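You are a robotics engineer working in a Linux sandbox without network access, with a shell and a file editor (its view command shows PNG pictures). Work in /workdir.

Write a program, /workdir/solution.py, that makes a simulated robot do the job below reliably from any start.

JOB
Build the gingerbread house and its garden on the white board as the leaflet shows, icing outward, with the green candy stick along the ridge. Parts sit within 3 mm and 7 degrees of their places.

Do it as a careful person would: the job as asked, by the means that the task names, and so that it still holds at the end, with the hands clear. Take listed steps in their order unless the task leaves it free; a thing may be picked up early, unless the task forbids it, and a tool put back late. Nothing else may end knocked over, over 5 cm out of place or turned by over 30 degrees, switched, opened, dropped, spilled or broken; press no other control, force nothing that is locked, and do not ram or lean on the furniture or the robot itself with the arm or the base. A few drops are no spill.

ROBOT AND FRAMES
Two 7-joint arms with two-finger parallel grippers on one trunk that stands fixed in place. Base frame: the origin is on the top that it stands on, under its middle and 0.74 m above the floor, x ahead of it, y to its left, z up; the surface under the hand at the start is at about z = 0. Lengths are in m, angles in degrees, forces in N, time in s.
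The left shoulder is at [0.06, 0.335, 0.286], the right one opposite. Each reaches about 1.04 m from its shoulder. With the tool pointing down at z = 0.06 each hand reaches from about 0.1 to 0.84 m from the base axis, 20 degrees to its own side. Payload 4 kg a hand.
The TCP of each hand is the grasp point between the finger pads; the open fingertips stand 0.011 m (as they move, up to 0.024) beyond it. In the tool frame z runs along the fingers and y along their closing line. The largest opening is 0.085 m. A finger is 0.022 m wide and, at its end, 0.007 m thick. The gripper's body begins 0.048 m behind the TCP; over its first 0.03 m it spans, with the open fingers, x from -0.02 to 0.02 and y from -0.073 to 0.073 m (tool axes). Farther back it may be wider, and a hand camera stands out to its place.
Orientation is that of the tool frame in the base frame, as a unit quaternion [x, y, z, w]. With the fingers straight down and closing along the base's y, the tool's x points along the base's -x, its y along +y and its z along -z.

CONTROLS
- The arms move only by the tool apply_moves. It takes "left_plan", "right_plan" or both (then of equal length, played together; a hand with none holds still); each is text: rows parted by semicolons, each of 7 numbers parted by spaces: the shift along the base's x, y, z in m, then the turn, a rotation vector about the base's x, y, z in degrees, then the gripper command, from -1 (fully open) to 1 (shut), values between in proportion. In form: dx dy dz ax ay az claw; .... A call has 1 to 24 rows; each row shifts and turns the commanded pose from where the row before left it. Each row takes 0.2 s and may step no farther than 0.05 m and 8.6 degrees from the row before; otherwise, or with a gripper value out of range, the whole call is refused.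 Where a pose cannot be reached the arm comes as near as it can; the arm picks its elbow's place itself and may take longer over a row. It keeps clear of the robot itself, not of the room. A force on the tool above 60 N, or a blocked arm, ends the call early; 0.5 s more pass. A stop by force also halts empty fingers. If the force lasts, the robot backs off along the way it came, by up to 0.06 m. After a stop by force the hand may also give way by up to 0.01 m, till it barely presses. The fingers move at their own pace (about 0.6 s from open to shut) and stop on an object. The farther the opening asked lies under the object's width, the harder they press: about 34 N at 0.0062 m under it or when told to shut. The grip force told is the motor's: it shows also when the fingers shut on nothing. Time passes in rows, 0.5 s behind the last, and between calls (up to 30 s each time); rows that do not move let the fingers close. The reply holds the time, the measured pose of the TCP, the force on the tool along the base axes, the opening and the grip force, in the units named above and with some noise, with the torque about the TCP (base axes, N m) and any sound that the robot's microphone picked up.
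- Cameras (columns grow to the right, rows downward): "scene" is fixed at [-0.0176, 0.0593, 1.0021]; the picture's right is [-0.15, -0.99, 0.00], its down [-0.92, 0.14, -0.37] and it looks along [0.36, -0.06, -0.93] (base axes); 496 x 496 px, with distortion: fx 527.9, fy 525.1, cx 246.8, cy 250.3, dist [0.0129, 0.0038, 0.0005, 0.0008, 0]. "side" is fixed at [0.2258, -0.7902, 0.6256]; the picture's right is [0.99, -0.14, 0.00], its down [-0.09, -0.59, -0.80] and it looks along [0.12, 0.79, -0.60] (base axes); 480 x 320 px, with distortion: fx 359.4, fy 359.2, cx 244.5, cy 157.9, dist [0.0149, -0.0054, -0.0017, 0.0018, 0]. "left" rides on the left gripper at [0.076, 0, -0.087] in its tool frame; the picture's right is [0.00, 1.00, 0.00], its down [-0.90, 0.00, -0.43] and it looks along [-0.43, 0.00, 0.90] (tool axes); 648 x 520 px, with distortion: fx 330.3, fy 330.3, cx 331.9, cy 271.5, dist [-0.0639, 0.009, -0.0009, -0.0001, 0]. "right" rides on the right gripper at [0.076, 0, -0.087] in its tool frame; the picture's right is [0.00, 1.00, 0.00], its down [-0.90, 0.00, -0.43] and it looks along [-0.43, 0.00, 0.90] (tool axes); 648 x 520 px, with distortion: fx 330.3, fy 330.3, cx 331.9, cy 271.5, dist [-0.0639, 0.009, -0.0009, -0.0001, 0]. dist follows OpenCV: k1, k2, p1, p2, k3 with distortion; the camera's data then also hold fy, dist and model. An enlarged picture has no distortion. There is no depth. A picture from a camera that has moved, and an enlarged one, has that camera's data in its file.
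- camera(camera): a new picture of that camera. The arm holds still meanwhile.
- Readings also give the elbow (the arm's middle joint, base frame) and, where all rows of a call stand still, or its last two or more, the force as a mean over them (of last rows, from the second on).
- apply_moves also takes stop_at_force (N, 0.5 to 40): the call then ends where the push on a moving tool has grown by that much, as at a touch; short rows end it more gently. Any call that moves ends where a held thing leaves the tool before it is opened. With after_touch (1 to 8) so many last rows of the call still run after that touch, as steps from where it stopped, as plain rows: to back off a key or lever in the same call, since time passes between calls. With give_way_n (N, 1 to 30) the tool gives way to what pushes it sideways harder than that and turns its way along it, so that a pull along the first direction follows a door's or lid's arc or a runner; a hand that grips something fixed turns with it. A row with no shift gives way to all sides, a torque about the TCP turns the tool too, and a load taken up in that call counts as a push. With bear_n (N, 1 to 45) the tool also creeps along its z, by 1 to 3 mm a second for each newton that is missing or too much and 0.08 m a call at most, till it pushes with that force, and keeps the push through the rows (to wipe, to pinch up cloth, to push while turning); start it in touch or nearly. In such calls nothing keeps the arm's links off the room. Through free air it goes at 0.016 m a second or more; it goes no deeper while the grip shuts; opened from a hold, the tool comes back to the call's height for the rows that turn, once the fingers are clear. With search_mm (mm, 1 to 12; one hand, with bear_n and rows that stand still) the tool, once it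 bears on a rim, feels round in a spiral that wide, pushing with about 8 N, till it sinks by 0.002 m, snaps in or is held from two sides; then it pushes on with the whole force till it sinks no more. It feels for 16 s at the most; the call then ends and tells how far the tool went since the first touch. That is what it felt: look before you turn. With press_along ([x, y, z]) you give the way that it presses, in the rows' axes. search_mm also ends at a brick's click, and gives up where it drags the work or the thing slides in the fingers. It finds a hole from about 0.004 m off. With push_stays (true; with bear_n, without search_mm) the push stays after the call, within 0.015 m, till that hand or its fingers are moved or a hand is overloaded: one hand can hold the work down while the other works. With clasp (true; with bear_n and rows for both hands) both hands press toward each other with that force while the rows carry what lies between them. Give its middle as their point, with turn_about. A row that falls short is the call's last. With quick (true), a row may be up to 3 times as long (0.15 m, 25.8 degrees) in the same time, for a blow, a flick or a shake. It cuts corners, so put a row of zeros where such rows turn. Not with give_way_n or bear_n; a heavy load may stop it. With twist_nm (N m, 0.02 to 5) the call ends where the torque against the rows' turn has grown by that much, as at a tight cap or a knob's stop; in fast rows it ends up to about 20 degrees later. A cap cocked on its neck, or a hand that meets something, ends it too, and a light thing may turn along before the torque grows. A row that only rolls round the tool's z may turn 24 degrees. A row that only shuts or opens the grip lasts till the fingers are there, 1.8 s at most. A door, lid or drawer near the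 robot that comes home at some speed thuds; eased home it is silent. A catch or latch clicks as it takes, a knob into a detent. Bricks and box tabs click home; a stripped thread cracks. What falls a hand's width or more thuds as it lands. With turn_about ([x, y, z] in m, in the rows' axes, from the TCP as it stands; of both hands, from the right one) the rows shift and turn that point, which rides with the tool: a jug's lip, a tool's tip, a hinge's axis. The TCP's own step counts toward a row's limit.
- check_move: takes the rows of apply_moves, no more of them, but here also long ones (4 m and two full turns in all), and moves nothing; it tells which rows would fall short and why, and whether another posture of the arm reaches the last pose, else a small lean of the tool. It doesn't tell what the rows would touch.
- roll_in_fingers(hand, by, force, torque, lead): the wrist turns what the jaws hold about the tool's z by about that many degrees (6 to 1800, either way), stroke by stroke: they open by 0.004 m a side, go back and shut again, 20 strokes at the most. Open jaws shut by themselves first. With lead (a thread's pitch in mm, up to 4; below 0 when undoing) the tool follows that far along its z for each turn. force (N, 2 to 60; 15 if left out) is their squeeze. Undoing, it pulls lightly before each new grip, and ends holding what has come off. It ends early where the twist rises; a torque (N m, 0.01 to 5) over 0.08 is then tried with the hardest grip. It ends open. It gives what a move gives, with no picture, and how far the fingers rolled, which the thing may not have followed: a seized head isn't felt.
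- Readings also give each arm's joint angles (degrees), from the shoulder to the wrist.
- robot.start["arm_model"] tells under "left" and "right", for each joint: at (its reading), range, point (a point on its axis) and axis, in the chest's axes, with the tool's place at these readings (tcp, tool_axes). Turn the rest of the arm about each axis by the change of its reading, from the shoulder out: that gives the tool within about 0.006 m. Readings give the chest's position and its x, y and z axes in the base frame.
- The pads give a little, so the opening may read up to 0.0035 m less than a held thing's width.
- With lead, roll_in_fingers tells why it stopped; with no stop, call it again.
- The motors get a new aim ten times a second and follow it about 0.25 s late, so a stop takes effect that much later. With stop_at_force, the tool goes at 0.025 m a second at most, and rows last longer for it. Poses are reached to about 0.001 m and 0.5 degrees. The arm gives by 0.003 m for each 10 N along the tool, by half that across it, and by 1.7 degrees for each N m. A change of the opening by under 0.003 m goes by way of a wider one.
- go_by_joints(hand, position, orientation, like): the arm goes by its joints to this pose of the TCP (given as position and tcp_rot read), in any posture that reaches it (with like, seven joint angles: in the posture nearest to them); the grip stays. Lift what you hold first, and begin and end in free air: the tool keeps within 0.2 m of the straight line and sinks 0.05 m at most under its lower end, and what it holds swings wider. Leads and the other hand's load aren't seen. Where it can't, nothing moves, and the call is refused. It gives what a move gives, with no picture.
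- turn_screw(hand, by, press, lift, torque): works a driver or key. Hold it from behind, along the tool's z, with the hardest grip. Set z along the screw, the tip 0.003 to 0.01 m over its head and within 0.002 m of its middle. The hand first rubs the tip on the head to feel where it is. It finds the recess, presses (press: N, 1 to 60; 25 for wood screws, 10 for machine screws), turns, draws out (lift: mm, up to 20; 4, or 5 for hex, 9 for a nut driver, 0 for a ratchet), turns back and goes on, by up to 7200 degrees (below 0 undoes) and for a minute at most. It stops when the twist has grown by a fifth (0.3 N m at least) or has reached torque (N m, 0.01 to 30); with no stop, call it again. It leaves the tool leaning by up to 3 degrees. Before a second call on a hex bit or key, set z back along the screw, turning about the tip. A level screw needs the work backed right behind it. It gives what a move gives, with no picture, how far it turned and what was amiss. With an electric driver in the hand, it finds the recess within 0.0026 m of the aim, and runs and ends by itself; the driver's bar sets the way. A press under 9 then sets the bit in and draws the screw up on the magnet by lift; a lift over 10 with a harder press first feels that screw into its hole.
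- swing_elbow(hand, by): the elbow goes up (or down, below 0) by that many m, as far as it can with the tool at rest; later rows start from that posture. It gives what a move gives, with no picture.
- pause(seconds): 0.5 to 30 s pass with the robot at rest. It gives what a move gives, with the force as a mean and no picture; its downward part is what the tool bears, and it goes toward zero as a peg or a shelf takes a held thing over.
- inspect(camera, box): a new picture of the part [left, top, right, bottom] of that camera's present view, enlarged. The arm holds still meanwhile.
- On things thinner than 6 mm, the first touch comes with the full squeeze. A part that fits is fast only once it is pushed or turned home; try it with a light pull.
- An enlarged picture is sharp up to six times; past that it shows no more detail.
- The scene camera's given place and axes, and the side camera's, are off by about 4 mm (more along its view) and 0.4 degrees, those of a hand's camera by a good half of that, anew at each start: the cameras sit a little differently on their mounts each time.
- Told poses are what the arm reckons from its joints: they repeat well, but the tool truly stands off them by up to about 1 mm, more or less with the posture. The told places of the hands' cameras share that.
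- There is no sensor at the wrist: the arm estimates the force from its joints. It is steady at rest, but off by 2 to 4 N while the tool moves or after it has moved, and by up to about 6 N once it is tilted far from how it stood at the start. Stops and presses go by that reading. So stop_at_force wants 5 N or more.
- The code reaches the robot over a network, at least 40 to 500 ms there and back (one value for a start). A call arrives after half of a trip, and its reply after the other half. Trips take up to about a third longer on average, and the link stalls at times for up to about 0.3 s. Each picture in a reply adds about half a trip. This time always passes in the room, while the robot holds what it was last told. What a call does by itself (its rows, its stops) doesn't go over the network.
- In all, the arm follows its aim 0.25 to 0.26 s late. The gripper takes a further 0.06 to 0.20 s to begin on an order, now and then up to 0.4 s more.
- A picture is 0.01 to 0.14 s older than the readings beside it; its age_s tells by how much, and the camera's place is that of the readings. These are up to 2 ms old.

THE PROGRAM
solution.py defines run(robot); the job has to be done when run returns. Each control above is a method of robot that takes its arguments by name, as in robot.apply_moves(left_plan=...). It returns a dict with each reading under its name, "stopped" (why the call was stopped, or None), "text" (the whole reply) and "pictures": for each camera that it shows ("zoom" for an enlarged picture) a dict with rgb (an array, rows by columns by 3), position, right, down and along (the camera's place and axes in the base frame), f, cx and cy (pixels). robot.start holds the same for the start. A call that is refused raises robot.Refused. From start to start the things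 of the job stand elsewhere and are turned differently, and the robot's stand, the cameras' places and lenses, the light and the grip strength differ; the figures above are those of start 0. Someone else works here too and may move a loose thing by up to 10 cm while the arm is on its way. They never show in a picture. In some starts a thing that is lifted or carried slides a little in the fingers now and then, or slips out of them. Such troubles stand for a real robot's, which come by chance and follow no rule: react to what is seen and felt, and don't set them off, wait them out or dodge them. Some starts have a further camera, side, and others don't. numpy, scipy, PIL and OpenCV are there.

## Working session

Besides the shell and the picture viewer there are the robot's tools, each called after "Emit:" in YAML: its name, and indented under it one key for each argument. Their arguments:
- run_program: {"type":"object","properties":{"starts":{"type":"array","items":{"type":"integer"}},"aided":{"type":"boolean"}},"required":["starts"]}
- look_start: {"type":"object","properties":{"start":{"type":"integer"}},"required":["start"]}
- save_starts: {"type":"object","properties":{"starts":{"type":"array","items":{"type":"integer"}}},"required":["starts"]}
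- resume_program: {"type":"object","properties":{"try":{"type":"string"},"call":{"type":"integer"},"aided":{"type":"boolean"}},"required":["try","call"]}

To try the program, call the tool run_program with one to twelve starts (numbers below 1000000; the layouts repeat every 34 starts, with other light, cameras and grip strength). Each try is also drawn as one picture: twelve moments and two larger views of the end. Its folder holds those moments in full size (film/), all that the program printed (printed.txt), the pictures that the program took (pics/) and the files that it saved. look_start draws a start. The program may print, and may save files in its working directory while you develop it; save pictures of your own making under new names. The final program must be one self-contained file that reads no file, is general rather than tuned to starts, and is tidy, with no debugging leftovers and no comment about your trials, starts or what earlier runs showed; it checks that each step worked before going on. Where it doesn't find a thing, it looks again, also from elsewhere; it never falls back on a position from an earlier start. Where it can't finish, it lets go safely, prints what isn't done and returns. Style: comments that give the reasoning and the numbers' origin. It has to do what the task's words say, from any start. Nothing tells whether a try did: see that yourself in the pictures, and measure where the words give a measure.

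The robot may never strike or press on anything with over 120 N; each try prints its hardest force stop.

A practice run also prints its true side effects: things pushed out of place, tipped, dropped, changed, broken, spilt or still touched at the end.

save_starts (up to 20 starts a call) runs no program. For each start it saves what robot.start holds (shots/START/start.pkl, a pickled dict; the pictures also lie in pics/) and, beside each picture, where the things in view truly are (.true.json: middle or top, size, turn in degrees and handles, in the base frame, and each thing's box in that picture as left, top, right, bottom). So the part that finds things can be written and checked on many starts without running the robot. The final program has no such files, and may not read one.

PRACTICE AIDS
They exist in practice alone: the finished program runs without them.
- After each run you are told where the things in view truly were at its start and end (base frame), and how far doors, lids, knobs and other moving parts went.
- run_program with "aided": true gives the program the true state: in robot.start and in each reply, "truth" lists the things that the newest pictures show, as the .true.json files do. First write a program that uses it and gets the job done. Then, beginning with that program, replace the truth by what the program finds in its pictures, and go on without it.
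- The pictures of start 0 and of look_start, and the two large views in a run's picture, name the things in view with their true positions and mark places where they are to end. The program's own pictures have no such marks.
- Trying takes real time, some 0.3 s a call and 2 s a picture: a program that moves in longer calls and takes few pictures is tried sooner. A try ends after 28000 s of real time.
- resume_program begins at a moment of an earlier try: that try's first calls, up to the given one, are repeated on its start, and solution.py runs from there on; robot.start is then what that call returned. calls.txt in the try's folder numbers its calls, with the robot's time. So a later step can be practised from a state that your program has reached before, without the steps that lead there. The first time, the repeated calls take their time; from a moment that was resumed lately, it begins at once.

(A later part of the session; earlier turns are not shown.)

```bash
cd /workdir && cat src/k_job.py
```

```text
# ---------------------------------------------------------------- the job

def faces_camera(part):
    """Whether this is a plate that is held across, by its side edges, so that the hand's camera sees its face."""
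    sight = unit(apply(part.local, part.shape.middle) - HAND_CAMERA[:3, 3])
    return part.kind not in LYING and abs(part.local[1, 0]) > 0.7 and abs(sight @ part.local[:3, 1]) > 0.25


def sidesteps(part, seat):
    """Where a part is tried in turn, off its aim in its own axes. The chamfers catch it from about 1.5 mm away."""
    if seat.hole:
        # Candy is measured anew after a miss, so every fourth try is straight again.
        triples = [arc(0, 0, radius, start, start + 240, 3) for radius, start in ((2.2, 0), (2.2, 60), (4, 30), (4, 90))]
        return [(0, 0, 0)] + [(x, y, 0) for triple in triples for x, y in [(0, 0)] + triple]
    if part.kind in LYING:
        return [(0, 0, 0)]
    if part.kind == "roof" and seat.base == "board":
        return [(0, 0, 0), (0, 0, 1.5), (0, 0, -1.5), (1.2, 0, 0), (-1.2, 0, 0), (0, 0, 3)]
    return [(0, y, 0) for y in (0, 0.9, -0.9, 1.8, -1.8)]


class Job(Survey):

    def take(self, part, stop):
        """Grips the part where it stands or lies, or in the other hand, and frees it."""
        arm, grasp, holder = stop.arm, stop.grasp, part.base if part.base in self.room.arms else None
        if not holder:
            part.put(stop.T, part.base)
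        self.travel(arm, stop.before, grasp.opening(True))
        view = self.look(arm)
        if part.base and not holder:
            self.locate(part.base, view, bare=not any(part.seat in seats for seats in STEPS))
        seated = part.seat and part.base and (part.kind in LYING or any(near(part.local, T, 1.5, 3) for T in part.seat.poses))
        if seated and part.seat.hole:
            part.local = rooted(part)
        least = 0.25 if seated else 0.55  # gingerbread hardly stands out from a rack's wood
        loose = slotted(part) if seated else adrift(part, 2, 1) if holder else resting(part, 2, 1)
        support = self.refit([view], loose, least, FINE if seated else COARSE)
        if seated and support < 0.6 and part.kind not in LYING:  # a knock leaves a plate leaning in its slot
            support = max(support, self.refit([view], (part, part.local, (0.4, 0.4, 0.1, 6, 0.1, 0.5)), 0.85, COARSE))
        if support < least:
            if not holder:
                part.lose()
            raise Failed("it isn't where it was")
        target = part.T @ grasp.T
        if not near(arm.T @ shift(z=BACK), target, 12, 12):
            raise Failed("it lies differently than it seemed from afar")
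        stopped = (self.slide(arm, target @ shift(z=8 - BACK), target @ shift(z=-6), pace=5, stop_at_force=10)
                   or self.slide(arm, target, pace=3, stop_at_force=10))
        print(" at", step(arm.T, target).round(1))
        if not near(arm.T, target, 3, 2.5):
            self.back_off(arm)
            raise Failed(f"the fingers didn't get there: {stopped}")
        if not self.grip(arm, part, grasp):
            closed = arm.width
            self.fingers(arm, grasp.opening(True))
            self.back_off(arm)
            raise Failed(f"the fingers closed to {closed:.1f} mm")

        # The pads square the part and centre it.
        out, error = self.room.way_out(part.seat), step(inv(grasp.T), inv(arm.T) @ part.T)
        part.local, part.base, part.seat = moved(inv(grasp.T), error * (1, 0, 1, 0, 1, 0)), arm, None
        arm.load, arm.held_width, arm.held_grip = part, arm.width, arm.grip
        part.done, part.slid, part.false_alarms = False, not seated, 0
        if holder:
            holder.load = None
            self.fingers(holder, holder.held_width + 8)
            self.back_off(holder)
        elif self.slide(arm, shift(*out) @ arm.T, pace=5, stop_at_force=20):
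            arm.load = None
            part.lose()
            self.fingers(arm, grasp.opening(False))
            self.back_off(arm)
            raise Failed("it doesn't come free")

    def slide_of(self, arm, view):
        """Measures how far a plate that faces the hand's camera has slid along its height, and takes that into account.

        The view errs by up to 1.5 mm and 2.5 degrees, and doesn't tell the plate's distance.
        """
        part, before, tries = arm.load, arm.load.local, []
        for slide in (0, 5, -5, 10, -10):
            part.local = before @ shift(z=slide)
            support, length = self.fit([view], [(part, part.local @ shift(z=18), (0.2, 0.02, 3, 3, 0.5, 1))], FINE).of[part]
            tries.append((support, part.local) if length > 50 else (0.85 * (slide == 0), before))  # the house may hide it
            if tries[-1][0] > 0.94:
                break
        support, found = max(tries, key=lambda item: item[0])
        _, _, slide, lean, _, _ = step(np.eye(4), inv(before) @ found)
        part.slid = support < 0.8 - 0.15 * part.false_alarms
        part.local = before if part.slid else found if abs(lean) > 3 else before @ shift(z=slide * (abs(slide) > 2))
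        print(" slide", round(support, 2), round(length), step(np.eye(4), inv(before) @ found).round(1))
        return np.inf if part.slid else apart(before, part.local)[0]

    def still_held(self, arm, view, allowed):
        """Whether the hand's own camera shows the part in the fingers as expected, within allowed mm.

        Mostly it sees the part edge on, or from above; that tells of a slide, but doesn't measure it.
        """
        part, before, candy = arm.load, arm.load.local, arm.load.kind in LYING
        if faces_camera(part):
            return self.slide_of(arm, view) < np.inf
        support, length = self.fit([view], [gripped(part, 1, 2.5 if candy else 1)], FINE).of[part]
        pads = shift(z=15)
        distance, angle = apart(pads, part.local @ inv(before) @ pads)
        allowed += candy + part.false_alarms
        part.local = before
        part.slid = length > 20 and (support < 0.6 - 0.2 * part.false_alarms or distance > allowed
                                     or angle > allowed * (4 if candy or arm.held_width > 20 else 1.3))
        print(" held", round(support, 2), round(length), round(distance, 1), round(angle, 1), part.slid)
        return not part.slid

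    def rocked(self, part, view):
        """The pose in the tool at which the hand's camera finds a cane; that tells the hook's turn to 1.5 degrees."""
        held = part.local
        self.fit([view], [(part, pose(held[:3, :3], (0, 0, 17)), (1, 1, 1, 4, 4, 8))], (4,) + FINE)
        support = self.refit([view], gripped(part, 1, 2.5), 0, FINE[1:])
        found, part.local = part.local, held
        print("  rocked", round(support, 2), step(np.eye(4), inv(held) @ found).round(1))
        return found if support > 0.75 else held

    def gauge(self, part, views):
        """Fits a held part to views from two sides, and tells how well they support it."""
        before = part.local
        # A search over a wide range can stray, so it has to do better than the pose that was expected.
        expected = self.refit(views, gripped(part, 1, 2), 0) + 0.02, part.local
        part.local = before
        for _ in range(2):
            self.refit(views, gripped(part, 5, 8), 0, COARSE[:3])
        searched = self.refit(views, gripped(part, 1, 2), 0), part.local
        support, part.local = max(expected, searched, key=lambda item: item[0])
        return support

    def cross_check(self, part, base, own):
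        """Measures candy that is held over a hole, with the other hand's camera too; tells whether that worked.

        The own camera can't tell how far away the foot is. Both views are set right by the board or rack in them.
        """
        arm, before = part.base, part.local
        other, shaft = self.room.other(arm), apply(part.T, grid([0], [0], range(0, 41, 10)))
        sight = unit((shaft[0] - own.T[:3, 3]) * (1, 1, 0))
        try:
            side = self.visit([other], shaft, 330, OBLIQUE, liking=lambda ways: 0.4 + 0.6 * np.abs(np.cross(ways, sight)[:, 2]))
        except NoWay:
            return False
        side = self.align(self.closer(side, shaft[0], 100), base, bare=True)
        self.park(other)
        if self.gauge(part, [side, own]) < 0.75:
            part.local = before
            return False
        print(" crossed", step(before, part.local).round(1))
        part.slid, arm.held_width = False, arm.width
        return True

    def measure_load(self, arm):
        """Holds the part up to the scene camera, which measures it from the side against a finger."""
        part, before = arm.load, arm.load.local
        for q in self.room.showings(arm, self.scene)[:30:10]:
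            self.travel(arm, q)
            own = self.look(arm)
            side = self.closer(self.scene, apply(part.T, part.shape.middle), part.shape.radius + 35)
            side.arm, side.tool, side.width = arm, arm.T, arm.width
            fingers = self.fit([side], [], COARSE, [side], (5, 5, 3, 0.05, 0.05, 0.2)).support()
            print("  fingers", np.round(fingers, 2))
            self.gauge(part, [side, own])
            if fingers[0] > 0.6 and self.refit([side, own], gripped(part, 1, 1), 0, FINE, shaky=[side],
                                               sigma=(1, 1, 2, 0, 0, 0.2)) > 0.75:
                middle = shift(*part.shape.middle)
                part.slid, part.false_alarms = False, (part.false_alarms + 1) * near(before @ middle, part.local @ middle, 1.5, 3)
                arm.held_width = arm.width
                print(" measured", step(before @ shift(*part.shape.middle), part.local @ shift(*part.shape.middle)).round(1))
                return
            part.local = before
        part.slid, part.false_alarms = False, part.false_alarms + 1  # the seat is tried with the pose as last known
        raise Failed("it can't be made out in the fingers")

    def aim(self, part, stop, height=0.0, aside=(0, 0, 0)):
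        """The tool's pose that holds the part this high over its seat, and aside of it in the part's own axes."""
        over = self.room.frame(stop.seat) @ shift(*-height * stop.seat.way) @ stop.release
        return over @ stop.place @ shift(*aside) @ inv(part.local)

    def shortfall(self, part, stop):
        """How far the part has still to go into its seat; a roof is measured at its holes."""
        point = vec(0, 0, 36.7 * (part.kind == "roof"))
        way = self.room.frame(stop.seat)[:3, :3] @ stop.seat.way
        return (apply(self.aim(part, stop) @ part.local, point) - apply(part.T, point)) @ way

    def line_up(self, part, stop, aside):
        """Brings the part to 2 mm before its seat. The arm stops up to 1 mm off; each step takes out what the last one left."""
        way = self.room.frame(stop.seat)[:3, :3] @ stop.seat.way
        for height in (9, 5.5, 2, 4, 2):
            target = self.aim(part, stop, stop.seat.depth + height, aside)
            if self.slide(stop.arm, target, pace=3, stop_at_force=7) or not near(stop.arm.T, target, 3, 2.5):
                print("  early stop", height)
                return False
            miss = step(part.T, target @ part.local)[:3]
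            if height == 2 and np.linalg.norm(np.cross(miss, way)) < 0.5:
                break
        print("  line", np.round(aside, 1), miss.round(1))
        return True

    def point_hook(self, part, stop, view):
        """Turns a cane in its hole until the hook points the right way, or as far as there is room for the hand."""
        arm, foot = stop.arm, shift(*part.T[:3, 3])
        error = step(arm.T @ self.rocked(part, view), self.room.frame(stop.seat) @ stop.place)[5]
        fingers, fixed = Solids(gripper_boxes(stop.grasp.opening(False))), Solids(self.room.furniture())
        for angle in np.sign(error) * np.arange(abs(error), 2.5, -2):
            target = foot @ turn(z=angle) @ inv(foot) @ arm.T
            leaving = np.array([target @ shift(z=-d) for d in (0, 15, 30, BACK)])
            if fingers.gaps(leaving[:, None] @ fingers.T, fixed).min() > 1 and self.reaches(arm, [arm.T, target, leaving[-1]]):
                print("  hook", round(error, 1), round(angle, 1))
                self.slide(arm, target, pace=1, stop_at_force=7)
                return

    def push(self, part, stop, aside):
        """Lowers the part from there, and tells whether it went home.

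        Gingerbread is held so lightly that it slides in the fingers when it meets a rim, and the hand goes on.
        """
        arm, seat = stop.arm, stop.seat
        enough = max(seat.depth - 9, 3) if part.kind in LYING else 3  # from this near, it drops home when it is let go
        if faces_camera(part):
            # The fingers are close to the foot here, so it must not slide far: a first push only tries the slot.
            guided = seat.depth - stop.release[2, 3]
            enough = guided - 3.5
            self.slide(arm, self.aim(part, stop, guided - 5.5, aside), pace=2.5, stop_at_force=7)
            if self.slide_of(arm, self.look(arm)) > 2 and self.shortfall(part, stop) > enough:
                return False
        self.slide(arm, self.aim(part, stop, -1, aside), pace=2.5 if seat.depth < 30 else 4, stop_at_force=7)
        view, short = self.look(arm), self.shortfall(part, stop)
        print(" in", round(short, 1), step(arm.T, self.aim(part, stop)).round(1))
        if part.kind == "roof" and seat.base == "board":
            # A roof that lies on the lugs only rocks between the pads; the view tells its gap to 0.6 mm.
            held = part.local
            self.locate(self.room.things["board"], view)
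            support = self.refit([view], (part, pose(held[:3, :3], (0, 0, 15)), (1, 0.3, 1, 2, 1, 1)), 0)
            short, part.local = self.shortfall(part, stop), held
            print("  gap", round(short, 1))
            return support > 0.6 and short < 1.5
        home = self.still_held(arm, view, 3.5) and self.shortfall(part, stop) < enough
        if seat.hole and part.kind == "cane" and home:
            self.point_hook(part, stop, view)
        return home

    def insert(self, part, stop, view):
        """Puts the part into its seat; after a miss it is tried a little to the side. Tells whether it is fully home."""
        arm, seat, asides = stop.arm, stop.seat, sidesteps(part, stop.seat)
        if not seat.base:  # on the table, it only has to be set down
            self.slide(arm, self.aim(part, stop), pace=3, stop_at_force=7)
            return False
        fingers, fixed = Solids(gripper_boxes(arm.width + 4)), Solids(self.room.furniture())

        def room_at(aside=(0, 0, 0)):
            return fingers.gaps(self.aim(part, stop, 0, aside) @ fingers.T, fixed)[0]

        for _ in asides:
            # A cane that has turned between the pads lets them close: by 0.3 mm at 8 degrees.
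            part.slid = part.kind in LYING and arm.width < arm.held_width - 0.25 or not self.still_held(arm, view, 1.6)
            checked = (seat.hole and (part.slid or part.misses or part.kind == "lollipop")
                       and self.cross_check(part, self.room.things[seat.base], view))
            if part.slid:
                raise Failed("it has slid in the fingers")
            if part.kind == "cane":
                # One that has turned in the fingers may soon fall. It is safest in its hole, however the hook points.
                options = []
                for twist in range(-24, 25, 3):
                    stop.release = stop.place @ turn(z=twist) @ inv(stop.place)
                    options.append((min(room_at(), 2) - abs(twist) / 30, stop.release))
                stop.release = max(options, key=lambda option: option[0])[1]
            aside = asides[part.misses % len(asides)]
            if room_at() < -1.5 or not near(arm.T, self.aim(part, stop, seat.depth + HOVER), 30, 25):
                raise Failed("it has shifted too far in the fingers")
            if room_at(aside) > min(room_at() - 1, 2.5):
                if self.line_up(part, stop, aside) and self.push(part, stop, aside):
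                    return True
                # Halfway down a cross slot it can't fall any more, and mostly drops home once it is let go.
                if seat.depth > 50 and self.shortfall(part, stop) < 35:
                    return False
                way = self.room.frame(seat)[:3, :3] @ seat.way
                self.slide(arm, shift(*way * (self.shortfall(part, stop) - seat.depth - HOVER)) @ arm.T, pace=5)
                view = self.look(arm)
                # Seen edge on, the slide of an upright plate can't be ruled out.
                part.slid = not faces_camera(part) and (part.slid or part.kind not in LYING and part.kind != "roof")
                if seat.hole:
                    part.slid = not checked and part.misses % 4 == 0 and (part.misses > 0 or part.kind == "lollipop")
            part.misses += 1
            if part.slid:
                break
        raise Failed("it didn't go in")

    def leave(self, part, stop):
        arm, seat, base = stop.arm, stop.seat, self.room.things.get(stop.seat.base)
        self.travel(arm, stop.before)
        view = self.look(arm)
        if base:
            self.locate(base, view, bare=stop.place[2, 3] <= 0 and seat.depth < 30)
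        home = self.insert(part, stop, view)
        arm.load, part.local, part.base, part.seat, part.slid, part.misses = None, stop.place, base, seat, False, 0
        self.fingers(arm, stop.grasp.opening(False))
        self.back_off(arm)
        self.verify(part, self.look(arm), home)

    def verify(self, part, view, went_home):
        """Makes sure that a part which was let go sits in its seat; from further sides, while that isn't clear."""
        place, base, middle = part.local, part.base, shift(*part.shape.middle)
        views = [self.align(view, base) if base else view]

        def sits():
            """The job allows 3 mm and 7 degrees. Sideways the seat holds the part; there, more is an error of sight.
            Candy leans as far as its hole lets it, some 3 degrees, whatever is done."""
            error = step(place @ middle, part.local @ middle)
            free = place[:3, 2] if part.kind == "stick" else part.seat.way
            print(" verify", len(views), error.round(1))
            if part.seat.hole:
                return near(place, part.local, 2.4, 12) and abs(error[5]) < 5
            return abs(error[:3] @ free) < 2.4 and np.linalg.norm(error[:3]) < 3.8 and np.linalg.norm(error[3:]) < 6

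        least = 0.8 if base is self.room.things["board"] else 0.3  # gingerbread hardly stands out from a rack's wood
        if not (base and went_home and self.refit(views, slotted(part), least) > least and sits()):
            for _ in range(2):
                part.local, normal, last = place, part.T[:3, 0 if part.kind == "stick" else 1], views[-1].T[:3, 2]
                view = self.visit(self.room.arms, outline_points(part), 210, OBLIQUE + (0, 15, 30), without=[part],
                                  liking=lambda sight: (0.5 + 0.5 * np.abs(sight @ normal)) * (1 - (sight @ last).clip(0) ** 4))
                views.append(self.align(view, base) if base else view)
                tries = []
                for height in (0, 10, 30):
                    part.local = shift(*-part.seat.way * height) @ place
                    tries.append((self.refit(views, adrift(part, 3, 4), 0, COARSE if tries else FINE), part.local))
                    if tries[-1][0] > 0.9:
                        break
                support, part.local = max(tries, key=lambda item: item[0])
                if support > 0.8:
                    break
            if support < 0.6:
                part.local = place
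                part.lose()
                raise Failed("it isn't where it was let go")
            if part.seat.hole and near(place, part.local, 8, 90) and abs(step(place, part.local)[2]) < 3:
                part.local = rooted(part)
                self.refit(views, slotted(part), 0)
        if sits():
            part.done = any(part.seat in seats for seats in STEPS)
            if part.kind not in LYING:
                part.local = place

    def install(self, seat, parts):
        """Fills the seat with one of the parts. After any trouble, it plans anew from what is then known."""
        room, surprised = self.room, False
        parts = [part for part in parts if not part.done]
        for _ in range(14):
            stop = None
            try:
                for arm in room.arms:
                    if arm.load and arm.load.slid:
                        self.measure_load(arm)
                if surprised or all(part.lost for part in parts):
                    self.look_over()
                if all(part.lost for part in parts):
                    self.find(parts[0])
                    parts[0].done = parts[0].seat is seat and any(near(parts[0].local, T, 2.4, 6) for T in seat.poses)
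                    if parts[0].done:
                        return True
                cost, part, stops = room.choose([part for part in parts if not part.lost], seat)
                print("plan", seat.name, round(cost, 1), [(s.task, s.arm.name, s.seat and s.seat.name) for s in stops][1:],
                      stops[0].grasp.width, stops[0].grasp.T[:3, 2].round(2), apply(stops[0].grasp.T, vec(0, 0, 24)).round())
                parts, surprised = [part], False
                for stop in stops:
                    if stop.task == "take":
                        self.take(part, stop)
                    elif stop.task == "offer":
                        self.travel(stop.arm, stop.before)
                    elif stop.task == "leave":
                        self.leave(part, stop)
                    if stop.task == "leave" or part.slid:
                        break
                if part.done:
                    return True
            except Failed as trouble:
                print(f"!! {seat.name}: {trouble}")
                if isinstance(trouble, NoWay) and surprised:
                    if parts[0].base not in room.arms or not self.put_down(parts[0].base):
                        return False
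                surprised = not parts[0].slid
                if stop and surprised and not parts[0].lost:
                    room.setbacks.append((stop.arm, stop.T @ stop.grasp.T))
        return False

    def review(self):
        """Looks at the whole board from two sides; later steps could have disturbed what was built before."""
        board, parts = self.room.things["board"], [part for part in self.room.parts if part.done]
        points, seen = np.array([apply(p.T, p.shape.middle) for p in parts]), {}
        for side in (1, -1):
            best = board.T[:3, :3] @ unit(vec(0.5 * side, 0.6, -1))
            view = self.visit(self.room.arms, points, 280, (-15, 0, 15, 30, 45, 60), without=parts,
                              liking=lambda sight: (sight @ best).clip(0) ** 3)
            self.locate(board, view)
            fit = self.fit([view], [standing(board, 0.5)], FINE[2:])
            for part in parts:
                share, length = fit.of[part]
                if length > 30 and share >= seen.get(part, (0, None))[0]:
                    seen[part] = share, view
            print("review", [(p.kind[:6], round(fit.of[p][0], 2), round(fit.of[p][1])) for p in parts])
        for part, (share, view) in seen.items():
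            if share < 0.5:
                part.done = False
                self.verify(part, view, True)

    def put_down(self, arm):
        """Leaves what the arm holds where it is safe: in an opening of a rack, or just over a free spot of the table."""
        room, part = self.room, arm.load
        held = [Grasp(inv(part.local), arm.held_width, 0)]
        seats = [seat for seat in room.spare_seats(part) if seat.base not in ("board", None)]
        for spot in room.free_spots(part):
            poses = [T @ pose(part.T[:3, :3], (0, 0, 0)) @ shift(*-part.shape.middle) for T in spun(spot, 8)]
            seats.append(Seat("the table", part.kind, [shift(z=-apply(T, part.shape.corners)[:, 2].min()) @ T for T in poses],
                              0, releases=[shift(z=2), shift(z=15)], base=None))
        for seat in seats:
            for _, (stop,) in sorted(room.placings(part, seat, seat.poses, held), key=lambda plan: plan[0])[:2]:
                try:
                    self.leave(part, stop)
                except Failed as trouble:
                    print(f"putting the {part.kind} down: {trouble}")
                if not arm.load:
                    return True
        return False

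    def open_seats(self):
        filled = [part.seat for part in self.room.parts if part.done]
        return [left for seats in STEPS for left in [[seat for seat in seats if seat not in filled]] if left]

    def build(self):
        """Takes the leaflet's steps in their order; a step that fails ends the job, since later ones rest on it."""
        for _ in range(2):
            for seats in self.open_seats():
                for seat, parts in self.room.order(seats):
                    if not self.install(seat, parts):
                        return
            try:
                self.review()
            except Failed as trouble:
                print(f"checking the house: {trouble}")
            if not self.open_seats():
                return

    def clear(self):
        """Empties the hands and takes them away."""
        for arm in sorted(self.room.arms, key=lambda arm: arm.T[2, 3]):
            try:
                if arm.load:
                    self.put_down(arm)
                self.park(arm)
            except Failed as trouble:
                print(f"clearing the {arm.name} hand: {trouble}")


def run(robot):
    job = Job(robot)
    try:
        job.survey()
        job.build()
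    except Failed as trouble:
        print(f"stopped: {trouble}")
    job.clear()
    left = [seat.name for seats in job.open_seats() for seat in seats]
    print("not done: " + ", ".join(left) if left else "the house and its garden are built")
```

```bash
cd /workdir && cat src/i_hands.py src/j_survey.py | head -c 29500
```

```text
# ---------------------------------------------------------------- moving and looking

FINE = (2.5, 1.2, 0.7, 0.5)  # the rounds of a fit that starts within some 3 mm
COARSE = (8, 3, 1.5, 0.8, 0.5)  # and of one that starts within 15 mm


class Hands:
    """The robot's controls, with the room's model kept up to date."""

    def __init__(self, robot):
        self.robot, self.room = robot, Room(robot.start)
        self.scene, self.scene_error = None, np.eye(4)

    def call(self, control, **arguments):
        try:
            reply = getattr(self.robot, control)(**arguments)
        except self.robot.Refused as refusal:
            raise NoWay(f"{control} was refused: {refusal}")
        for arm in self.room.arms:
            if arm.name + "_position" in reply:
                arm.read(reply)
        return reply

    def watch(self, arm, alarmed):
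        """Makes sure after a move that the arm still has its load. A light grip can read as none, so the camera decides."""
        part, before = arm.load, arm.load.local
        if arm.grip > 15 and part.kind not in LYING and 2 < arm.width < 2 * PLATE:
            part.squash(1, (arm.width - 0.25) / (2 * PLATE))
            arm.held_width = arm.width
        gone = arm.width < arm.held_width - 2.5
        if not gone and arm.grip < min(1.2, arm.held_grip / 2) + 0.8 * alarmed:
            gone = self.refit([self.look(arm)], gripped(part, 3, 3), 0) < 0.6
            part.local, arm.held_grip = before, 0.0
        if gone:
            part.lose()
            arm.load = None
            raise Failed("it slipped out of the fingers")

    @staticmethod
    def plan(arm, poses):
        rows = [np.r_[step(a, b) * (0.001, 0.001, 0.001, 1, 1, 1), arm.claw] for a, b in zip(poses, poses[1:])]
        return {arm.name + "_plan": ";".join(" ".join(f"{value:.5f}" for value in row) for row in rows)}

    def play(self, arm, poses, **options):
        """Goes through the poses, a row each; tells why it stopped, if it did."""
        while len(poses) > 1:
            stopped = self.call("apply_moves", **self.plan(arm, poses[:25]), **options)["stopped"]
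            alarmed = "left the tool" in (stopped or "")
            if arm.load:
                self.watch(arm, alarmed)
            if stopped and not alarmed:
                return stopped
            nearest = 1 + np.argmin([sum(apart(arm.T, T)) for T in poses[1:25]])
            poses = [arm.T] + poses[nearest:] if alarmed else poses[24:]
        return None

    def slide(self, arm, *targets, pace=20.0, **options):
        """Goes in straight lines, pace mm a row. Steps count from the measured pose, so errors don't add up."""
        poses = [arm.T]
        for target in targets:
            start, (distance, angle) = poses[-1], apart(poses[-1], target)
            count = int(max(distance / pace, angle / 5)) + 1
            poses += [moved(start, step(start, target) * (k + 1) / count) for k in range(count)]
        return self.play(arm, poses, **options)

    def fingers(self, arm, opening):
        arm.claw = 1 - 2 * opening / 85
        self.play(arm, [arm.T, arm.T])

    def grip(self, arm, part, grasp):
        """Closes on the part, and tells whether it is there.

        The fingers press harder the further they are sent under its width: 1.6 mm give about 2 N, and 6 mm about
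        15 N. Gingerbread gets the least that holds it. Now and then the fingers meet it with the full squeeze all the
        same, and dent it down to the opening that was asked; so they go no deeper, and no more often, than needed.
        Sent under 6 mm they always come that way, so a plate is asked for no less than 6.2 mm.
        """
        opening, axis = arm.width, np.abs(grasp.T[:3, 1]).argmax()
        width = grasp.width * part.scale[axis]
        gentle = part.kind not in LYING and width > 6.4
        asked = max(min(grasp.width - 1.6, width - 1), 6.2) if gentle else max(width - 6, 0)
        for attempt in range(6 if asked == 6.2 else 4):
            if attempt:
                asked = max(min(asked - 0.3, arm.width - 1), 6.2)
                self.fingers(arm, opening)
            self.fingers(arm, asked)
            print(" grip", round(width, 1), round(asked, 1), round(arm.width, 1), arm.grip)
            if asked == 6.2 and arm.grip > 15:
                self.fingers(arm, 0)  # the plate is flattened now, and would fall out of that opening
            elif arm.width > width + 1 or gentle and arm.grip > 7.5:
                self.call("pause", seconds=2)  # now and then the fingers are late, or overshoot and come back
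                print(" paused", round(arm.width, 1), arm.grip)
            if arm.grip > (2.2 if asked == 6.2 else 1.1) or not gentle:
                break
        if not (max(width - 5, 2) < arm.width < width + 2 and arm.grip > 1.1):
            return False
        if gentle and asked > 6.2:
            part.squash(axis, arm.width / grasp.width)
        return True

    def back_off(self, arm):
        """Draws the open fingers straight back, slowly while they are beside the part."""
        self.slide(arm, arm.T @ shift(z=-10), arm.T @ shift(z=-BACK), pace=12)

    def reaches(self, arm, poses):
        """Asks the robot whether it can follow these poses from where it is."""
        chosen = [poses[k] for k in np.unique(np.linspace(0, len(poses) - 1, 25).round().astype(int))]
        try:
            return not self.call("check_move", **self.plan(arm, chosen)).get(f"{arm.name} hand would fall short")
        except NoWay:
            return False

    def by_joints(self, arm, goal):
        """In pieces of at most 50 degrees, so that the tool stays near the way that was found free."""
        for q in np.linspace(arm.q, goal, int(np.abs(goal - arm.q).max() / 50) + 2)[1:]:
            T = arm.chain.forward(q)[0][0]
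            reply = self.call("go_by_joints", hand=arm.name, position=(T[:3, 3] / 1000).tolist(),
                              orientation=Rotation.from_matrix(T[:3, :3]).as_quat().tolist(), like=q.tolist())
            if arm.load:
                self.watch(arm, bool(reply["stopped"]))
            if reply["stopped"]:
                raise Failed(f"the {arm.name} arm was stopped: {reply['stopped']}")

    def travel(self, arm, goal, opening=None):
        """Takes the arm to a posture on a free way. The other one is parked first, unless it holds something."""
        other = self.room.other(arm)
        if goal is not arm.parked and not other.load:
            self.park(other)
        if opening and opening < arm.width - 2:
            self.fingers(arm, opening)
        way = self.room.route(arm, arm.q, goal, arm.width, arm.load, self.room.furniture() + other.boxes(other.q))
        arm.trail += list(way[:-1])

        # Rows are much faster than go_by_joints. Each leg starts and ends slowly, so no corner is cut.
        postures = [arm.q]
        for a, b in zip(way, way[1:]):
            tools = arm.chain.forward(np.linspace(a, b, 21))[0]
            distance, angle = 20 * np.max([apart(*pair) for pair in zip(tools, tools[1:])], 0)
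            count = int(1.3 * max(distance / 48, angle / 8.2)) + 2
            part = np.arange(1, count + 1) / count
            postures += list(a + (part - 0.28 * np.sin(2 * np.pi * part) / (2 * np.pi))[:, None] * (b - a))
        poses = list(arm.chain.forward(np.array(postures))[0])
        if self.reaches(arm, poses):
            stopped = self.play(arm, poses)
            if stopped:
                raise Failed(f"the {arm.name} arm was stopped: {stopped}")
        else:
            for q in way[1:]:
                self.by_joints(arm, q)
        if not near(arm.T, poses[-1], 8, 3):
            raise FellShort(f"the {arm.name} arm fell short")
        if opening and opening > arm.width + 1:
            self.fingers(arm, opening)

    def park(self, arm):
        if not arm.is_parked():
            self.travel(arm, arm.parked)

    def look(self, source, box=None):
        """A picture from an arm's camera or from a named one; enlarged, if a box is given."""
        name = source if isinstance(source, str) else source.name
        reply = self.call("camera", camera=name) if box is None else self.call("inspect", camera=name, box=box)
        view = View(reply["pictures"][name if box is None else "zoom"], source)
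        if view.arm:
            source.follow(view.T)
            view.T, view.tool, view.width = view.T @ source.mount_error, source.T, source.width
        elif name == "scene":
            view.T = self.scene_error @ view.T
            self.scene = self.scene if box else view
        return view

    def closer(self, view, centre, radius):
        """An enlarged picture of a ball of this radius, by the camera that took the plain view."""
        seen = apply(inv(view.T), centre)
        half = np.minimum(view.f * radius / seen[2] * view.size / view.size[1], view.size / 2)
        middle = np.clip(view.pixels(seen), half, view.size - half)
        return self.look(view.source, [int(value) for value in np.r_[middle - half, middle + half]])

    def visit(self, arms, points, distance, tilts=(0, 15, 30), **wishes):
        """A picture of the points from the camera of one of these arms."""
        options = [(cost, arm, q) for arm in arms
                   for cost, q in self.room.viewpoints(arm, points, distance, tilts, **wishes)[:3]]
        for _, arm, q in sorted(options, key=lambda option: option[0]):
            try:
                self.travel(arm, q)
                return self.look(arm)
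            except (NoWay, FellShort) as trouble:
                print(trouble)
        raise NoWay("no arm finds a place to look from")

    def fit(self, views, loose, widths, shaky=(), sigma=(), bare=False):
        """Fits things to the views and leaves them where they fit best.

        loose lists a thing, a frame on its base, and how far it may shift along and turn about that
        frame's axes (sigmas). The shaky views share an error of their pose, of about sigma; that is fitted
        too, by the finger pads in them. What stands on a thing counts with it, unless that is fitted bare.
        """
        things, known = [thing for thing, _, _ in loose], self.room.known()
        tracked = things + [t for t in known if t.base in things and t not in things and not bare]
        rest = [t for t in known if t not in tracked]
        before = [thing.local for thing in things]
        grippers = [[(shape(v.width), v.tool) for shape in (finger_pads, finger_bodies)] if v.arm else [] for v in views]
        for view, bodies in zip(views, grippers):
            bodies += [(gripper_shape(arm.width), arm.T) for arm in self.room.arms if arm.load and arm is not view.arm]

        def scene(x, k):
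            for i, (thing, frame, _) in enumerate(loose):
                thing.local = frame @ small(x[6 * i:6 * i + 6]) @ inv(frame) @ before[i]
            seen = inv(views[k].T @ small(x[-6:]) if views[k] in shaky else views[k].T)
            bodies = [(t.shape, t.T) for t in tracked] + grippers[k] + [(t.shape, t.T) for t in rest]
            return [(shape, seen @ T) for shape, T in bodies] + [(self.room.backdrop, seen)]

        sigmas = np.maximum(np.concatenate([s for _, _, s in loose] + [sigma]), 1e-3)
        fit = Fit(views, scene, len(tracked) + bool(shaky), sigmas, widths)
        scene(fit.x, 0)
        fit.of = {thing: fit.support(k) for k, thing in enumerate(tracked)}
        for view in shaky:
            view.T = view.T @ small(fit.x[-6:])
        return fit

    def refit(self, views, loose, least, widths=FINE, **options):
        """Fits one thing and tells how well the pictures support it. Under least, it is left as it was."""
        thing, before = loose[0], loose[0].local
        share, length = self.fit(views, [loose], widths, **options).of[thing]
        support = share * min(length / 25, 1)  # a few stray millimetres of edge prove nothing
        print("  refit", thing.kind, round(share, 2), round(length), step(before, thing.local).round(1))
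        if support < least:
            thing.local = before
        return support
# ---------------------------------------------------------------- finding the things

def standing(thing, spread):
    """A thing on the table, for fit: it may be off by spread mm. The arm errs by 0.5 mm and 0.1 degrees."""
    return thing, thing.local, (spread, spread, 0.6, 0.1, 0.1, spread / 4)


def adrift(part, distance, angle):
    """A part that may be off in any direction."""
    return part, part.local @ shift(*part.shape.middle), (distance,) * 3 + (angle,) * 3


def resting(part, distance, angle):
    """A part that lies on something: it may be off along that, but not into it."""
    return part, shift(*apply(part.local, part.shape.middle)), (distance, distance, 0.4, 0.5, 0.5, angle)


def slotted(part):
    """A part in a slot or hole: 0.5 mm of play lets it shift and lean a little."""
    if part.kind in LYING and abs(part.T[2, 2]) < 0.7:  # nothing holds the stick lengthwise on the ridge
        return part, part.local @ shift(*part.shape.middle), (0.5, 0.5, 2.0, 0.5, 0.5, 0)
    if part.kind in LYING:
        return part, part.local, (0.4, 0.4, 0.2, 2.0, 2.0, 8.0 * (part.kind == "cane"))
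    return part, part.local, (0.4, 0.4, 0.5 if part.kind == "roof" else 0.1, 1.0, 0.1, 0.5)


def rooted(part):
    """The pose of candy in a hole, with its foot at the bottom of that; the pictures only show its top well."""
    foot = part.seat.poses[0][:3, 3]
    lean = np.cross(part.local[:3, 2], unit(apply(part.local, vec(0, 0, 65)) - foot))
    return pose((turn(*np.degrees(lean)) @ part.local)[:3, :3], foot)


def gripped(part, distance, angle):
    """A part between the pads: it can slide along them and turn about their closing line. Held by its
    narrow or round sides, it can also rock."""
    closing = np.abs(part.local[1, :3])
    rocking = 0.15 if part.base.held_width < 20 else max(3.0, 0.7 * angle * (part.kind in LYING))
    return (part, pose(part.local[:3, :3], (0, 0, 15)),
            np.r_[0.15 + distance * (1 - closing), rocking + angle * closing])


def outline_points(thing):
    """A dozen points on a thing, to tell how much of it is in sight."""
    corners = thing.shape.corners
    return apply(thing.T, corners[np.linspace(0, len(corners) - 1, 12).astype(int)])


def over(base, points, margin=0):
    """Whether points are over the board or a rack."""
    return (np.abs(apply(inv(base.T), points)[..., :2]) < base.shape.corners.max(0)[:2] + margin).all(-1)


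def settled(part, T, heights):
    """The pose in which the part lies flat at one of these heights, if that is what T was measured as; else T."""
    T, middle = level(T) if part.kind in ROUND and abs(T[2, 2]) < 0.7 else T, shift(*part.shape.middle)
    for lying, height in itertools.product(LYING.get(part.kind, FLAT), heights):
        ground = T @ inv(lying)
        rest = flat(*ground[:2, 3], yaw_of(ground), height) @ lying
        if near(rest @ middle, T @ middle, 3, 6):
            return rest
    return T


OBLIQUE = (-45, -30, -15, 45, 60, 75)  # tilts of the hand that give a view from 30 to 60 degrees off the vertical


class Survey(Hands):

    def search(self, view):
        pole = [(vec(-15 - 0.14 * z, 0, z), 70 if z < 120 else 25) for z in range(40, 700, 15)]
        return Search(view, pole + [s for arm in self.room.arms if arm is not view.arm for s in arm.spheres()])

    def spot(self, search, thing, last=None):
        """Puts the thing where it fits the picture best, and tells how well; 1 is enough to be sure of it.

        If its last pose is given, it is looked for within the 10 cm by which someone may have moved it.
        """
        leaflet, found = thing.kind == "leaflet", [(0.0, thing.T)]

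        def allowed(places):
            yaw = np.radians(places[:, 2])
            normals = np.c_[0.866 * np.sin(yaw), -0.866 * np.cos(yaw), np.full(len(yaw), 0.5)]
            seen = (unit(search.view.T[:3, 3] - places * (1, 1, 0)) * normals).sum(1) > (0.45 if leaflet else -1)
            if last is None:
                return seen
            return seen & (np.linalg.norm(places[:, :2] - last[:2, 3], axis=1) < 140) & (np.cos(yaw - np.radians(yaw_of(last))) > 0.3)

        for score, place in search.best(probes_for(thing, self.room.on(thing)), 30 if leaflet else 20, 5, allowed):
            thing.put(flat(*place, REST_HEIGHT[thing.kind]))
            support = self.fit([search.view], [standing(thing, 20)], (5, 5, 3, 2, 1)).support()[0]
            found.append((score + 0.5 * support if leaflet else (score + 2 * support) / 2.3, thing.T))
        merit, T = max(found, key=lambda item: item[0])
        thing.put(T)
        return merit

    def overviews(self, distance):
        """Pictures of the table, for as long as more are wanted: the scene camera's, then the hands' from above."""
        for arm in sorted(self.room.arms, key=lambda arm: arm.T[2, 3]):
            if arm.T[2, 3] < 220 and self.reaches(arm, [arm.T, shift(z=70) @ arm.T]):
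                self.slide(arm, shift(z=70) @ arm.T)
            self.park(arm)
        yield self.look("scene")
        for x, y in ((420, 0), (300, 350), (300, -350), (120, 150), (120, -150)):
            try:
                yield self.visit(self.room.arms, vec((x, y, 0)), distance, without=self.room.known())
            except NoWay as trouble:
                print(trouble)

    def find_furniture(self):
        room, away = self.room, flat(5000, 0, 0)
        for kind in ("board", "large rack", "small rack", "leaflet"):
            room.things[kind] = thing = Thing(kind, away)
            room.parts += [Thing(part, T, thing, rack_seat(kind, part, T)) for part, T in RACK_PLACES.get(kind, [])]
        best = {thing: (0.0, away) for thing in room.things.values()}
        for view in self.overviews(560):
            search = self.search(view)
            for thing in sorted(best, key=lambda thing: best[thing][0] < 1):
                if best[thing][0] < 1:
                    best[thing] = max(best[thing], (self.spot(search, thing), thing.T), key=lambda item: item[0])
                    thing.put(best[thing][1])
                    print("found", thing.kind, round(best[thing][0], 2), thing.T[:2, 3].round(), round(yaw_of(thing.T)))
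                if best[thing][0] >= 1:
                    search.cover([thing] + room.on(thing))
            if min(merit for merit, _ in best.values()) >= 1:
                return
        for thing, (merit, _) in best.items():
            if merit < 0.6:
                raise Failed(f"the {thing.kind} can't be found")

    def examine(self, arms, base):
        """Measures the board or a rack from close above. From afar, it looks much the same from both ends."""
        for _ in range(3):
            view, tries = self.visit(arms, base.T[None, :3, 3], 300, without=self.room.parts), []
            for T in spun(base.T, 2):
                base.put(T)
                tries.append((self.fit([view], [standing(base, 10)], (8, 5, 3) + FINE).support()[0], base.T))
            print("examine", base.kind, [round(m, 2) for m, _ in tries])
            support, T = max(tries, key=lambda item: item[0])
            base.put(T)
            if support > 0.65:
                return view
            self.spot(self.search(view), base)
        raise Failed(f"the {base.kind} can't be made out")

    def survey(self):
        room = self.room
        rise = {arm: max(380 - arm.T[2, 3], 0) for arm in room.arms}
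        plans = [self.plan(arm, [shift(z=z) @ arm.T for z in np.linspace(0, rise[arm], 6)]) for arm in room.arms]
        self.call("apply_moves", **plans[0], **plans[1])
        self.find_furniture()
        room.unknown = []

        # Each hand looks at the board and at the nearer rack, which also tells how its camera sits.
        board, racks = room.things["board"], [room.things["large rack"], room.things["small rack"]]
        if sum(np.linalg.norm(a.chain.shoulder - r.T[:3, 3]) - np.linalg.norm(a.chain.shoulder - o.T[:3, 3])
               for a, r, o in zip(room.arms, racks, racks[::-1])) > 0:
            racks.reverse()
        for arm, rack in zip(room.arms, racks):
            views = [self.examine([arm], base) for base in (board, rack)]
            # A hand's camera sits about 2 mm and 0.25 degrees off its told place.
            fit = self.fit(views, [standing(board, 5), standing(rack, 5)], (5, 3) + FINE, views, (2, 2, 2, 0.3, 0.3, 0.3))
            arm.mount_error = small(fit.x[-6:])
            print("calibrated", arm.name, fit.x[-6:].round(2), np.round([fit.of[board][0], fit.of[rack][0]], 2))
        # What the hands have measured shows the scene camera's error, which is twice that.
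        loose = [standing(base, 1) for base in [board] + racks] + [standing(room.things["leaflet"], 15)]
        told = self.scene.T
        fit = self.fit([self.scene], loose, (8, 5, 3, 2, 1), [self.scene], (5, 5, 8, 0.5, 0.5, 0.5))
        self.scene_error = self.scene.T @ inv(told)
        print("scene", fit.x[-6:].round(1), [round(fit.of[t][0], 2) for t in room.things.values()], fit.x[[0, 1, 6, 7, 12, 13, 18, 19]].round(1))
        lollipop = Thing("lollipop", board.T)
        lollipop.lose()
        room.parts.append(lollipop)
        for view in self.overviews(450):
            if self.find_lollipop(lollipop, view):
                break

    def look_over(self):
        """Clears the scene camera's view, and finds again whatever of the board, racks and leaflet was moved."""
        search, strays = self.search(next(self.overviews(0))), []
        for thing in self.room.things.values():
            old = thing.T
            staying = self.fit([search.view], [standing(thing, 4)], COARSE[1:-1]).support()[0]
            self.spot(search, thing, old)
            support = self.fit([search.view], [standing(thing, 1)], COARSE[2:-1]).support()[0]
            print("over", thing.kind, round(staying, 2), round(support, 2), np.round(apart(old, thing.T)))
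            if support > staying - 0.03 and not near(old, thing.T, *((25, 8) if thing.kind == "leaflet" else (9, 3))):
                strays.append(thing)
            else:
                thing.put(old)
        for thing in strays:
            if thing.kind != "leaflet":
                view = self.visit(self.room.arms, thing.T[None, :3, 3], 300, without=self.room.parts)
                self.refit([view], standing(thing, 8), 0.6, COARSE)

    def locate(self, base, view, bare=False):
        """Measures the board or a rack anew in a hand's view; the arms' errors differ by 3 mm between postures.

        The parts on it help to find it, but lean a little; its openings are best measured bare.
        """
        if self.refit([view], standing(base, 3), 0.7, COARSE) < 0.7:
            raise Failed(f"the {base.kind} isn't where it was")
        if bare:
            self.refit([view], standing(base, 1), 0.7, FINE[1:], bare=True)

    def align(self, view, base, bare=False):
        """Corrects the view's pose by the board or rack in it, so that it can be used together with others."""
        before = base.local
        self.refit([view], (base, before, (2.5, 2.5, 2, 0.3, 0.3, 0.6)), 0.6, COARSE)
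        if bare:
            self.refit([view], standing(base, 1), 0.7, FINE[1:], bare=True)
        correction, base.local = before @ inv(base.local), before
        view.T, view.tool = correction @ view.T, correction @ view.tool
        return view

    def find_lollipop(self, part, view):
        """Finds the yellow head, on the table or on a rack, and then the white stick that leaves it."""
        search = self.search(view)
        for pixel, area in search.blobs("yellow")[:3]:
            base = next((t for t in self.room.bases() if over(t, view.on_level(pixel, t.T[2, 3] + 13))), None)
            head = view.on_level(pixel, 13 + (base.T[2, 3] if base else 0))
            if not 0.1 < area / (np.pi * (13 * view.f / apply(inv(view.T), head)[2]) ** 2) < 1.6:
                continue
            if view.f / apply(inv(view.T), head)[2] < 1:
                return self.find_lollipop(part, self.closer(view, head, 110))
            poses = [shift(*head) @ turn(z=yaw) @ turn(y=-tilt) @ shift(z=-67)
                     for tilt in (81, 180) for yaw in range(0, 360, 3)]
            stick = grid([0], [0], range(2, 50, 3))
            along = np.array([apply(T, stick) for T in poses])
            sideways = unit(np.cross(along[:, -1] - along[:, 0], along[:, 0] - view.T[:3, 3]))[:, None]
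            light = [np.log(view.colours(view.project(along + d * sideways))[..., 2] + 8) for d in (0, -6, 6)]
            ridge = (light[0] - np.maximum(light[1], light[2])).clip(-0.1, 0.3).mean(1)
            part.put(poses[ridge.argmax()])
            fit = self.fit([view], [(part, shift(*head), (3, 3, 1, 2, 2, 3))], (3, 1.5, 0.8, 0.5))
            print("lollipop", head.round(), ridge.max().round(2), part.T[:3, 2].round(2), fit.x.round(1), np.round(fit.of[part], 2))
            if fit.of[part][0] > 0.5:
                part.lost = False
                return True
        return False

    def strays(self, view):
        room = self.room
        bodies = [(thing.shape, thing.T) for thing in room.known()] + [(room.backdrop, np.eye(4))]
        if view.arm:
            bodies += [(shape(view.width), view.tool) for shape in (finger_pads, finger_bodies)]
        return Strays(self.search(view), bodies)

    def two_views(self, centre, distance, base):
        """Pictures of a spot from above and from some 45 degrees off that."""
        points, tilts = centre + grid((-15, 15), (-15, 15), (5,)), OBLIQUE + (0, 15, 30)
        first = self.visit(self.room.arms, points, distance, tilts, liking=lambda sight: -sight[:, 2] ** 3)
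        way = unit(centre - first.T[:3, 3])
        second = self.visit(self.room.arms, points, distance, tilts,
                            liking=lambda sight: (4 - 4 * sight @ way).clip(0, 1) * (-1.4 * sight[:, 2]).clip(0, 1))
        return [self.align(view, base) for view in (first, second)]

    def face_up(self, part, view):
        """A large plate has the same outline from both sides; the icing tells which one is seen."""
        middle = part.shape.middle
        points = apply(part.T, middle + grid(np.linspace(-0.5, 0.5, 25), [0], np.linspace(-0.4, 0.4, 25)) * 2 * middle[2])
        logs = np.log(view.colours(view.project(points)[None])[0] + 8)
        brown = logs[:, 0] - logs[:, 2]
        iced = (brown < 0.6 * np.percentile(brown, 70)).mean() > 0.03
        if iced != (apply(inv(part.T), view.T[:3, 3])[1] < 0):
            part.local = part.local @ turn(z=180)

    def likeliest(self, part, views, poses, distance, angle, depth=2):
        """Fits the part from each of these poses; gives the best result's support, and its pose.

        It can't reach more than depth into the table, the board or a rack.
        """
        tries = []
        for T in poses:
            part.put(T)
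            self.fit(views, [adrift(part, distance, angle)], COARSE[:3])
            share, length = self.fit(views, [adrift(part, 1, 2)], FINE[1:]).of[part]
            points = apply(part.T, part.shape.corners)
            ground = np.max([base.T[2, 3] * over(base, points, -4) for base in self.room.bases()], 0)
            sunk = max((ground - points[:, 2]).max() - depth, 0)
            tries.append((share * min(length / (3 * part.shape.radius), 1) - sunk / 30, part.T))
        print(" tries", part.kind, np.round([s for s, _ in tries], 2))
        return max(tries, key=lambda item: item[0], default=(0.0, part.T))

    def pose_in(self, part, views, centre, base):
        """The pose of a lost part near centre that these views support best, with that support."""
        room, middle = self.room, shift(*part.shape.middle)
        # It may stand in an opening, where hardly any bare ground shows behind it; else its silhouette tells its pose.
        standing_up = [room.frame(seat) @ T for seat, T in room.openings_near(part, centre)]
        outlined = [part.T] if np.linalg.norm(apply(part.T, part.shape.middle) - centre) < 15 else []
        for T in silhouettes([self.strays(view) for view in views], part.shape, centre)[1]:
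            if not any(near(T @ middle, other @ middle, 3, 8) for other in standing_up + outlined):
                outlined += spun(T, 2 if part.kind == "door" else 1)
        support, T = self.likeliest(part, views, standing_up, 3, 6, 20)
        best = max((support + 0.03, T), self.likeliest(part, views, outlined, 3, 6), key=lambda item: item[0])
        if 0.45 < best[0] < 0.93:
            # Some of it fits. Most things end up lying flat, so all ways to do that are tried about there.
            x, y, z = apply(best[1], part.shape.middle)
            ground = base.T[2, 3] * (z > 15 and over(base, vec(x, y, z)))
            lying = [turn(z=yaw) @ T for T in LYING.get(part.kind, FLAT) for yaw in range(0, 360, 24)]
            lying = [shift(*(x, y, ground) - apply(T, part.shape.middle) * (1, 1, 0)) @ T for T in lying]
            best = max(best, self.likeliest(part, views, lying, 7, 6), key=lambda item: item[0])
        return best

    def make_out(self, part, centre):
        """Measures a lost part near centre, and tells whether it is there."""
        room, last, middle = self.room, part.T, shift(*part.shape.middle)
        base = min(room.bases(), key=lambda thing: np.linalg.norm(thing.T[:3, 3] - centre))
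        views = self.two_views(centre, 170 + part.shape.radi
```

```bash
cd /workdir && cat src/i_hands.py src/j_survey.py | tail -c +29501; ps aux | grep python | head
```

```text
us, base)
        part.lost = False
        support, T = self.pose_in(part, views, centre, base)
        print(" made out", part.kind, round(support, 2), T[:3, 3].round(), T[2, :3].round(2))
        if support < 0.75:
            part.put(last)
            part.lose()
            return False

        part.put(settled(part, T, (0, base.T[2, 3])), base if over(base, apply(T, part.shape.middle), 20) else None)
        if part.kind in ("wall", "door gable", "window gable", "roof"):
            self.face_up(part, max(views, key=lambda view: abs(unit(apply(inv(T @ middle), view.T[:3, 3]))[1])))
        for seat, place in sorted(room.openings_near(part, centre), key=lambda item: apart(room.frame(item[0]) @ item[1], part.T)[1] // 20):
            local = inv(room.frame(seat)) @ part.T
            error = (local - place)[:3, 3]
            if (np.linalg.norm(np.cross(error, seat.way)) < 3 and -3 < -error @ seat.way < seat.depth
                    and local[:3, 2] @ place[:3, 2] > 0.98):
                part.local = place if part.kind not in LYING and near(local, place, 2, 5) else local
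                part.base, part.seat = room.things[seat.base], seat
                break
        return True

    def find(self, part):
        """Looks for a lost part: around its last place, in the openings there, and then all over the table."""
        last, tried = apply(part.T, part.shape.middle), []
        nearby = self.closer(self.scene, last * (1, 1, 0), 250)
        for view in itertools.chain([nearby], self.overviews(450)):
            strays = self.strays(view)
            places = [place for place in strays.places(part.shape) if place[0] > -40]  # no hand gets behind the post
            places = sorted(places, key=lambda place: np.linalg.norm(place - last))[:6]
            rated = [(silhouettes([strays], part.shape, place)[0][0] + np.linalg.norm(place - last) / 500, place) for place in places]
            if view is nearby:  # it may have dropped straight into an opening, or lie hidden beside the house
                rated.append((1.2, last) if self.room.openings_near(part, last) else (2.5, vec(*last[:2], 30)))
            if part.kind == "lollipop" and self.find_lollipop(part, view):
                rated.append((0, apply(part.T, part.shape.middle)))
                part.lose()
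            print(" strays", [(round(m, 1), p.round()) for m, p in rated])
            for misfit, place in sorted(rated, key=lambda item: item[0])[:3]:
                if misfit < 3 and all(np.linalg.norm(place - other) > 25 for other in tried):
                    tried.append(place)
                    try:
                        if self.make_out(part, place):
                            return
                    except NoWay as trouble:
                        print(f"looking for the {part.kind}: {trouble}")
        raise NoWay("it can't be found")
agent    18830  0.0  0.0   4320  2656 ?        S    13:45   0:00 grep python
```

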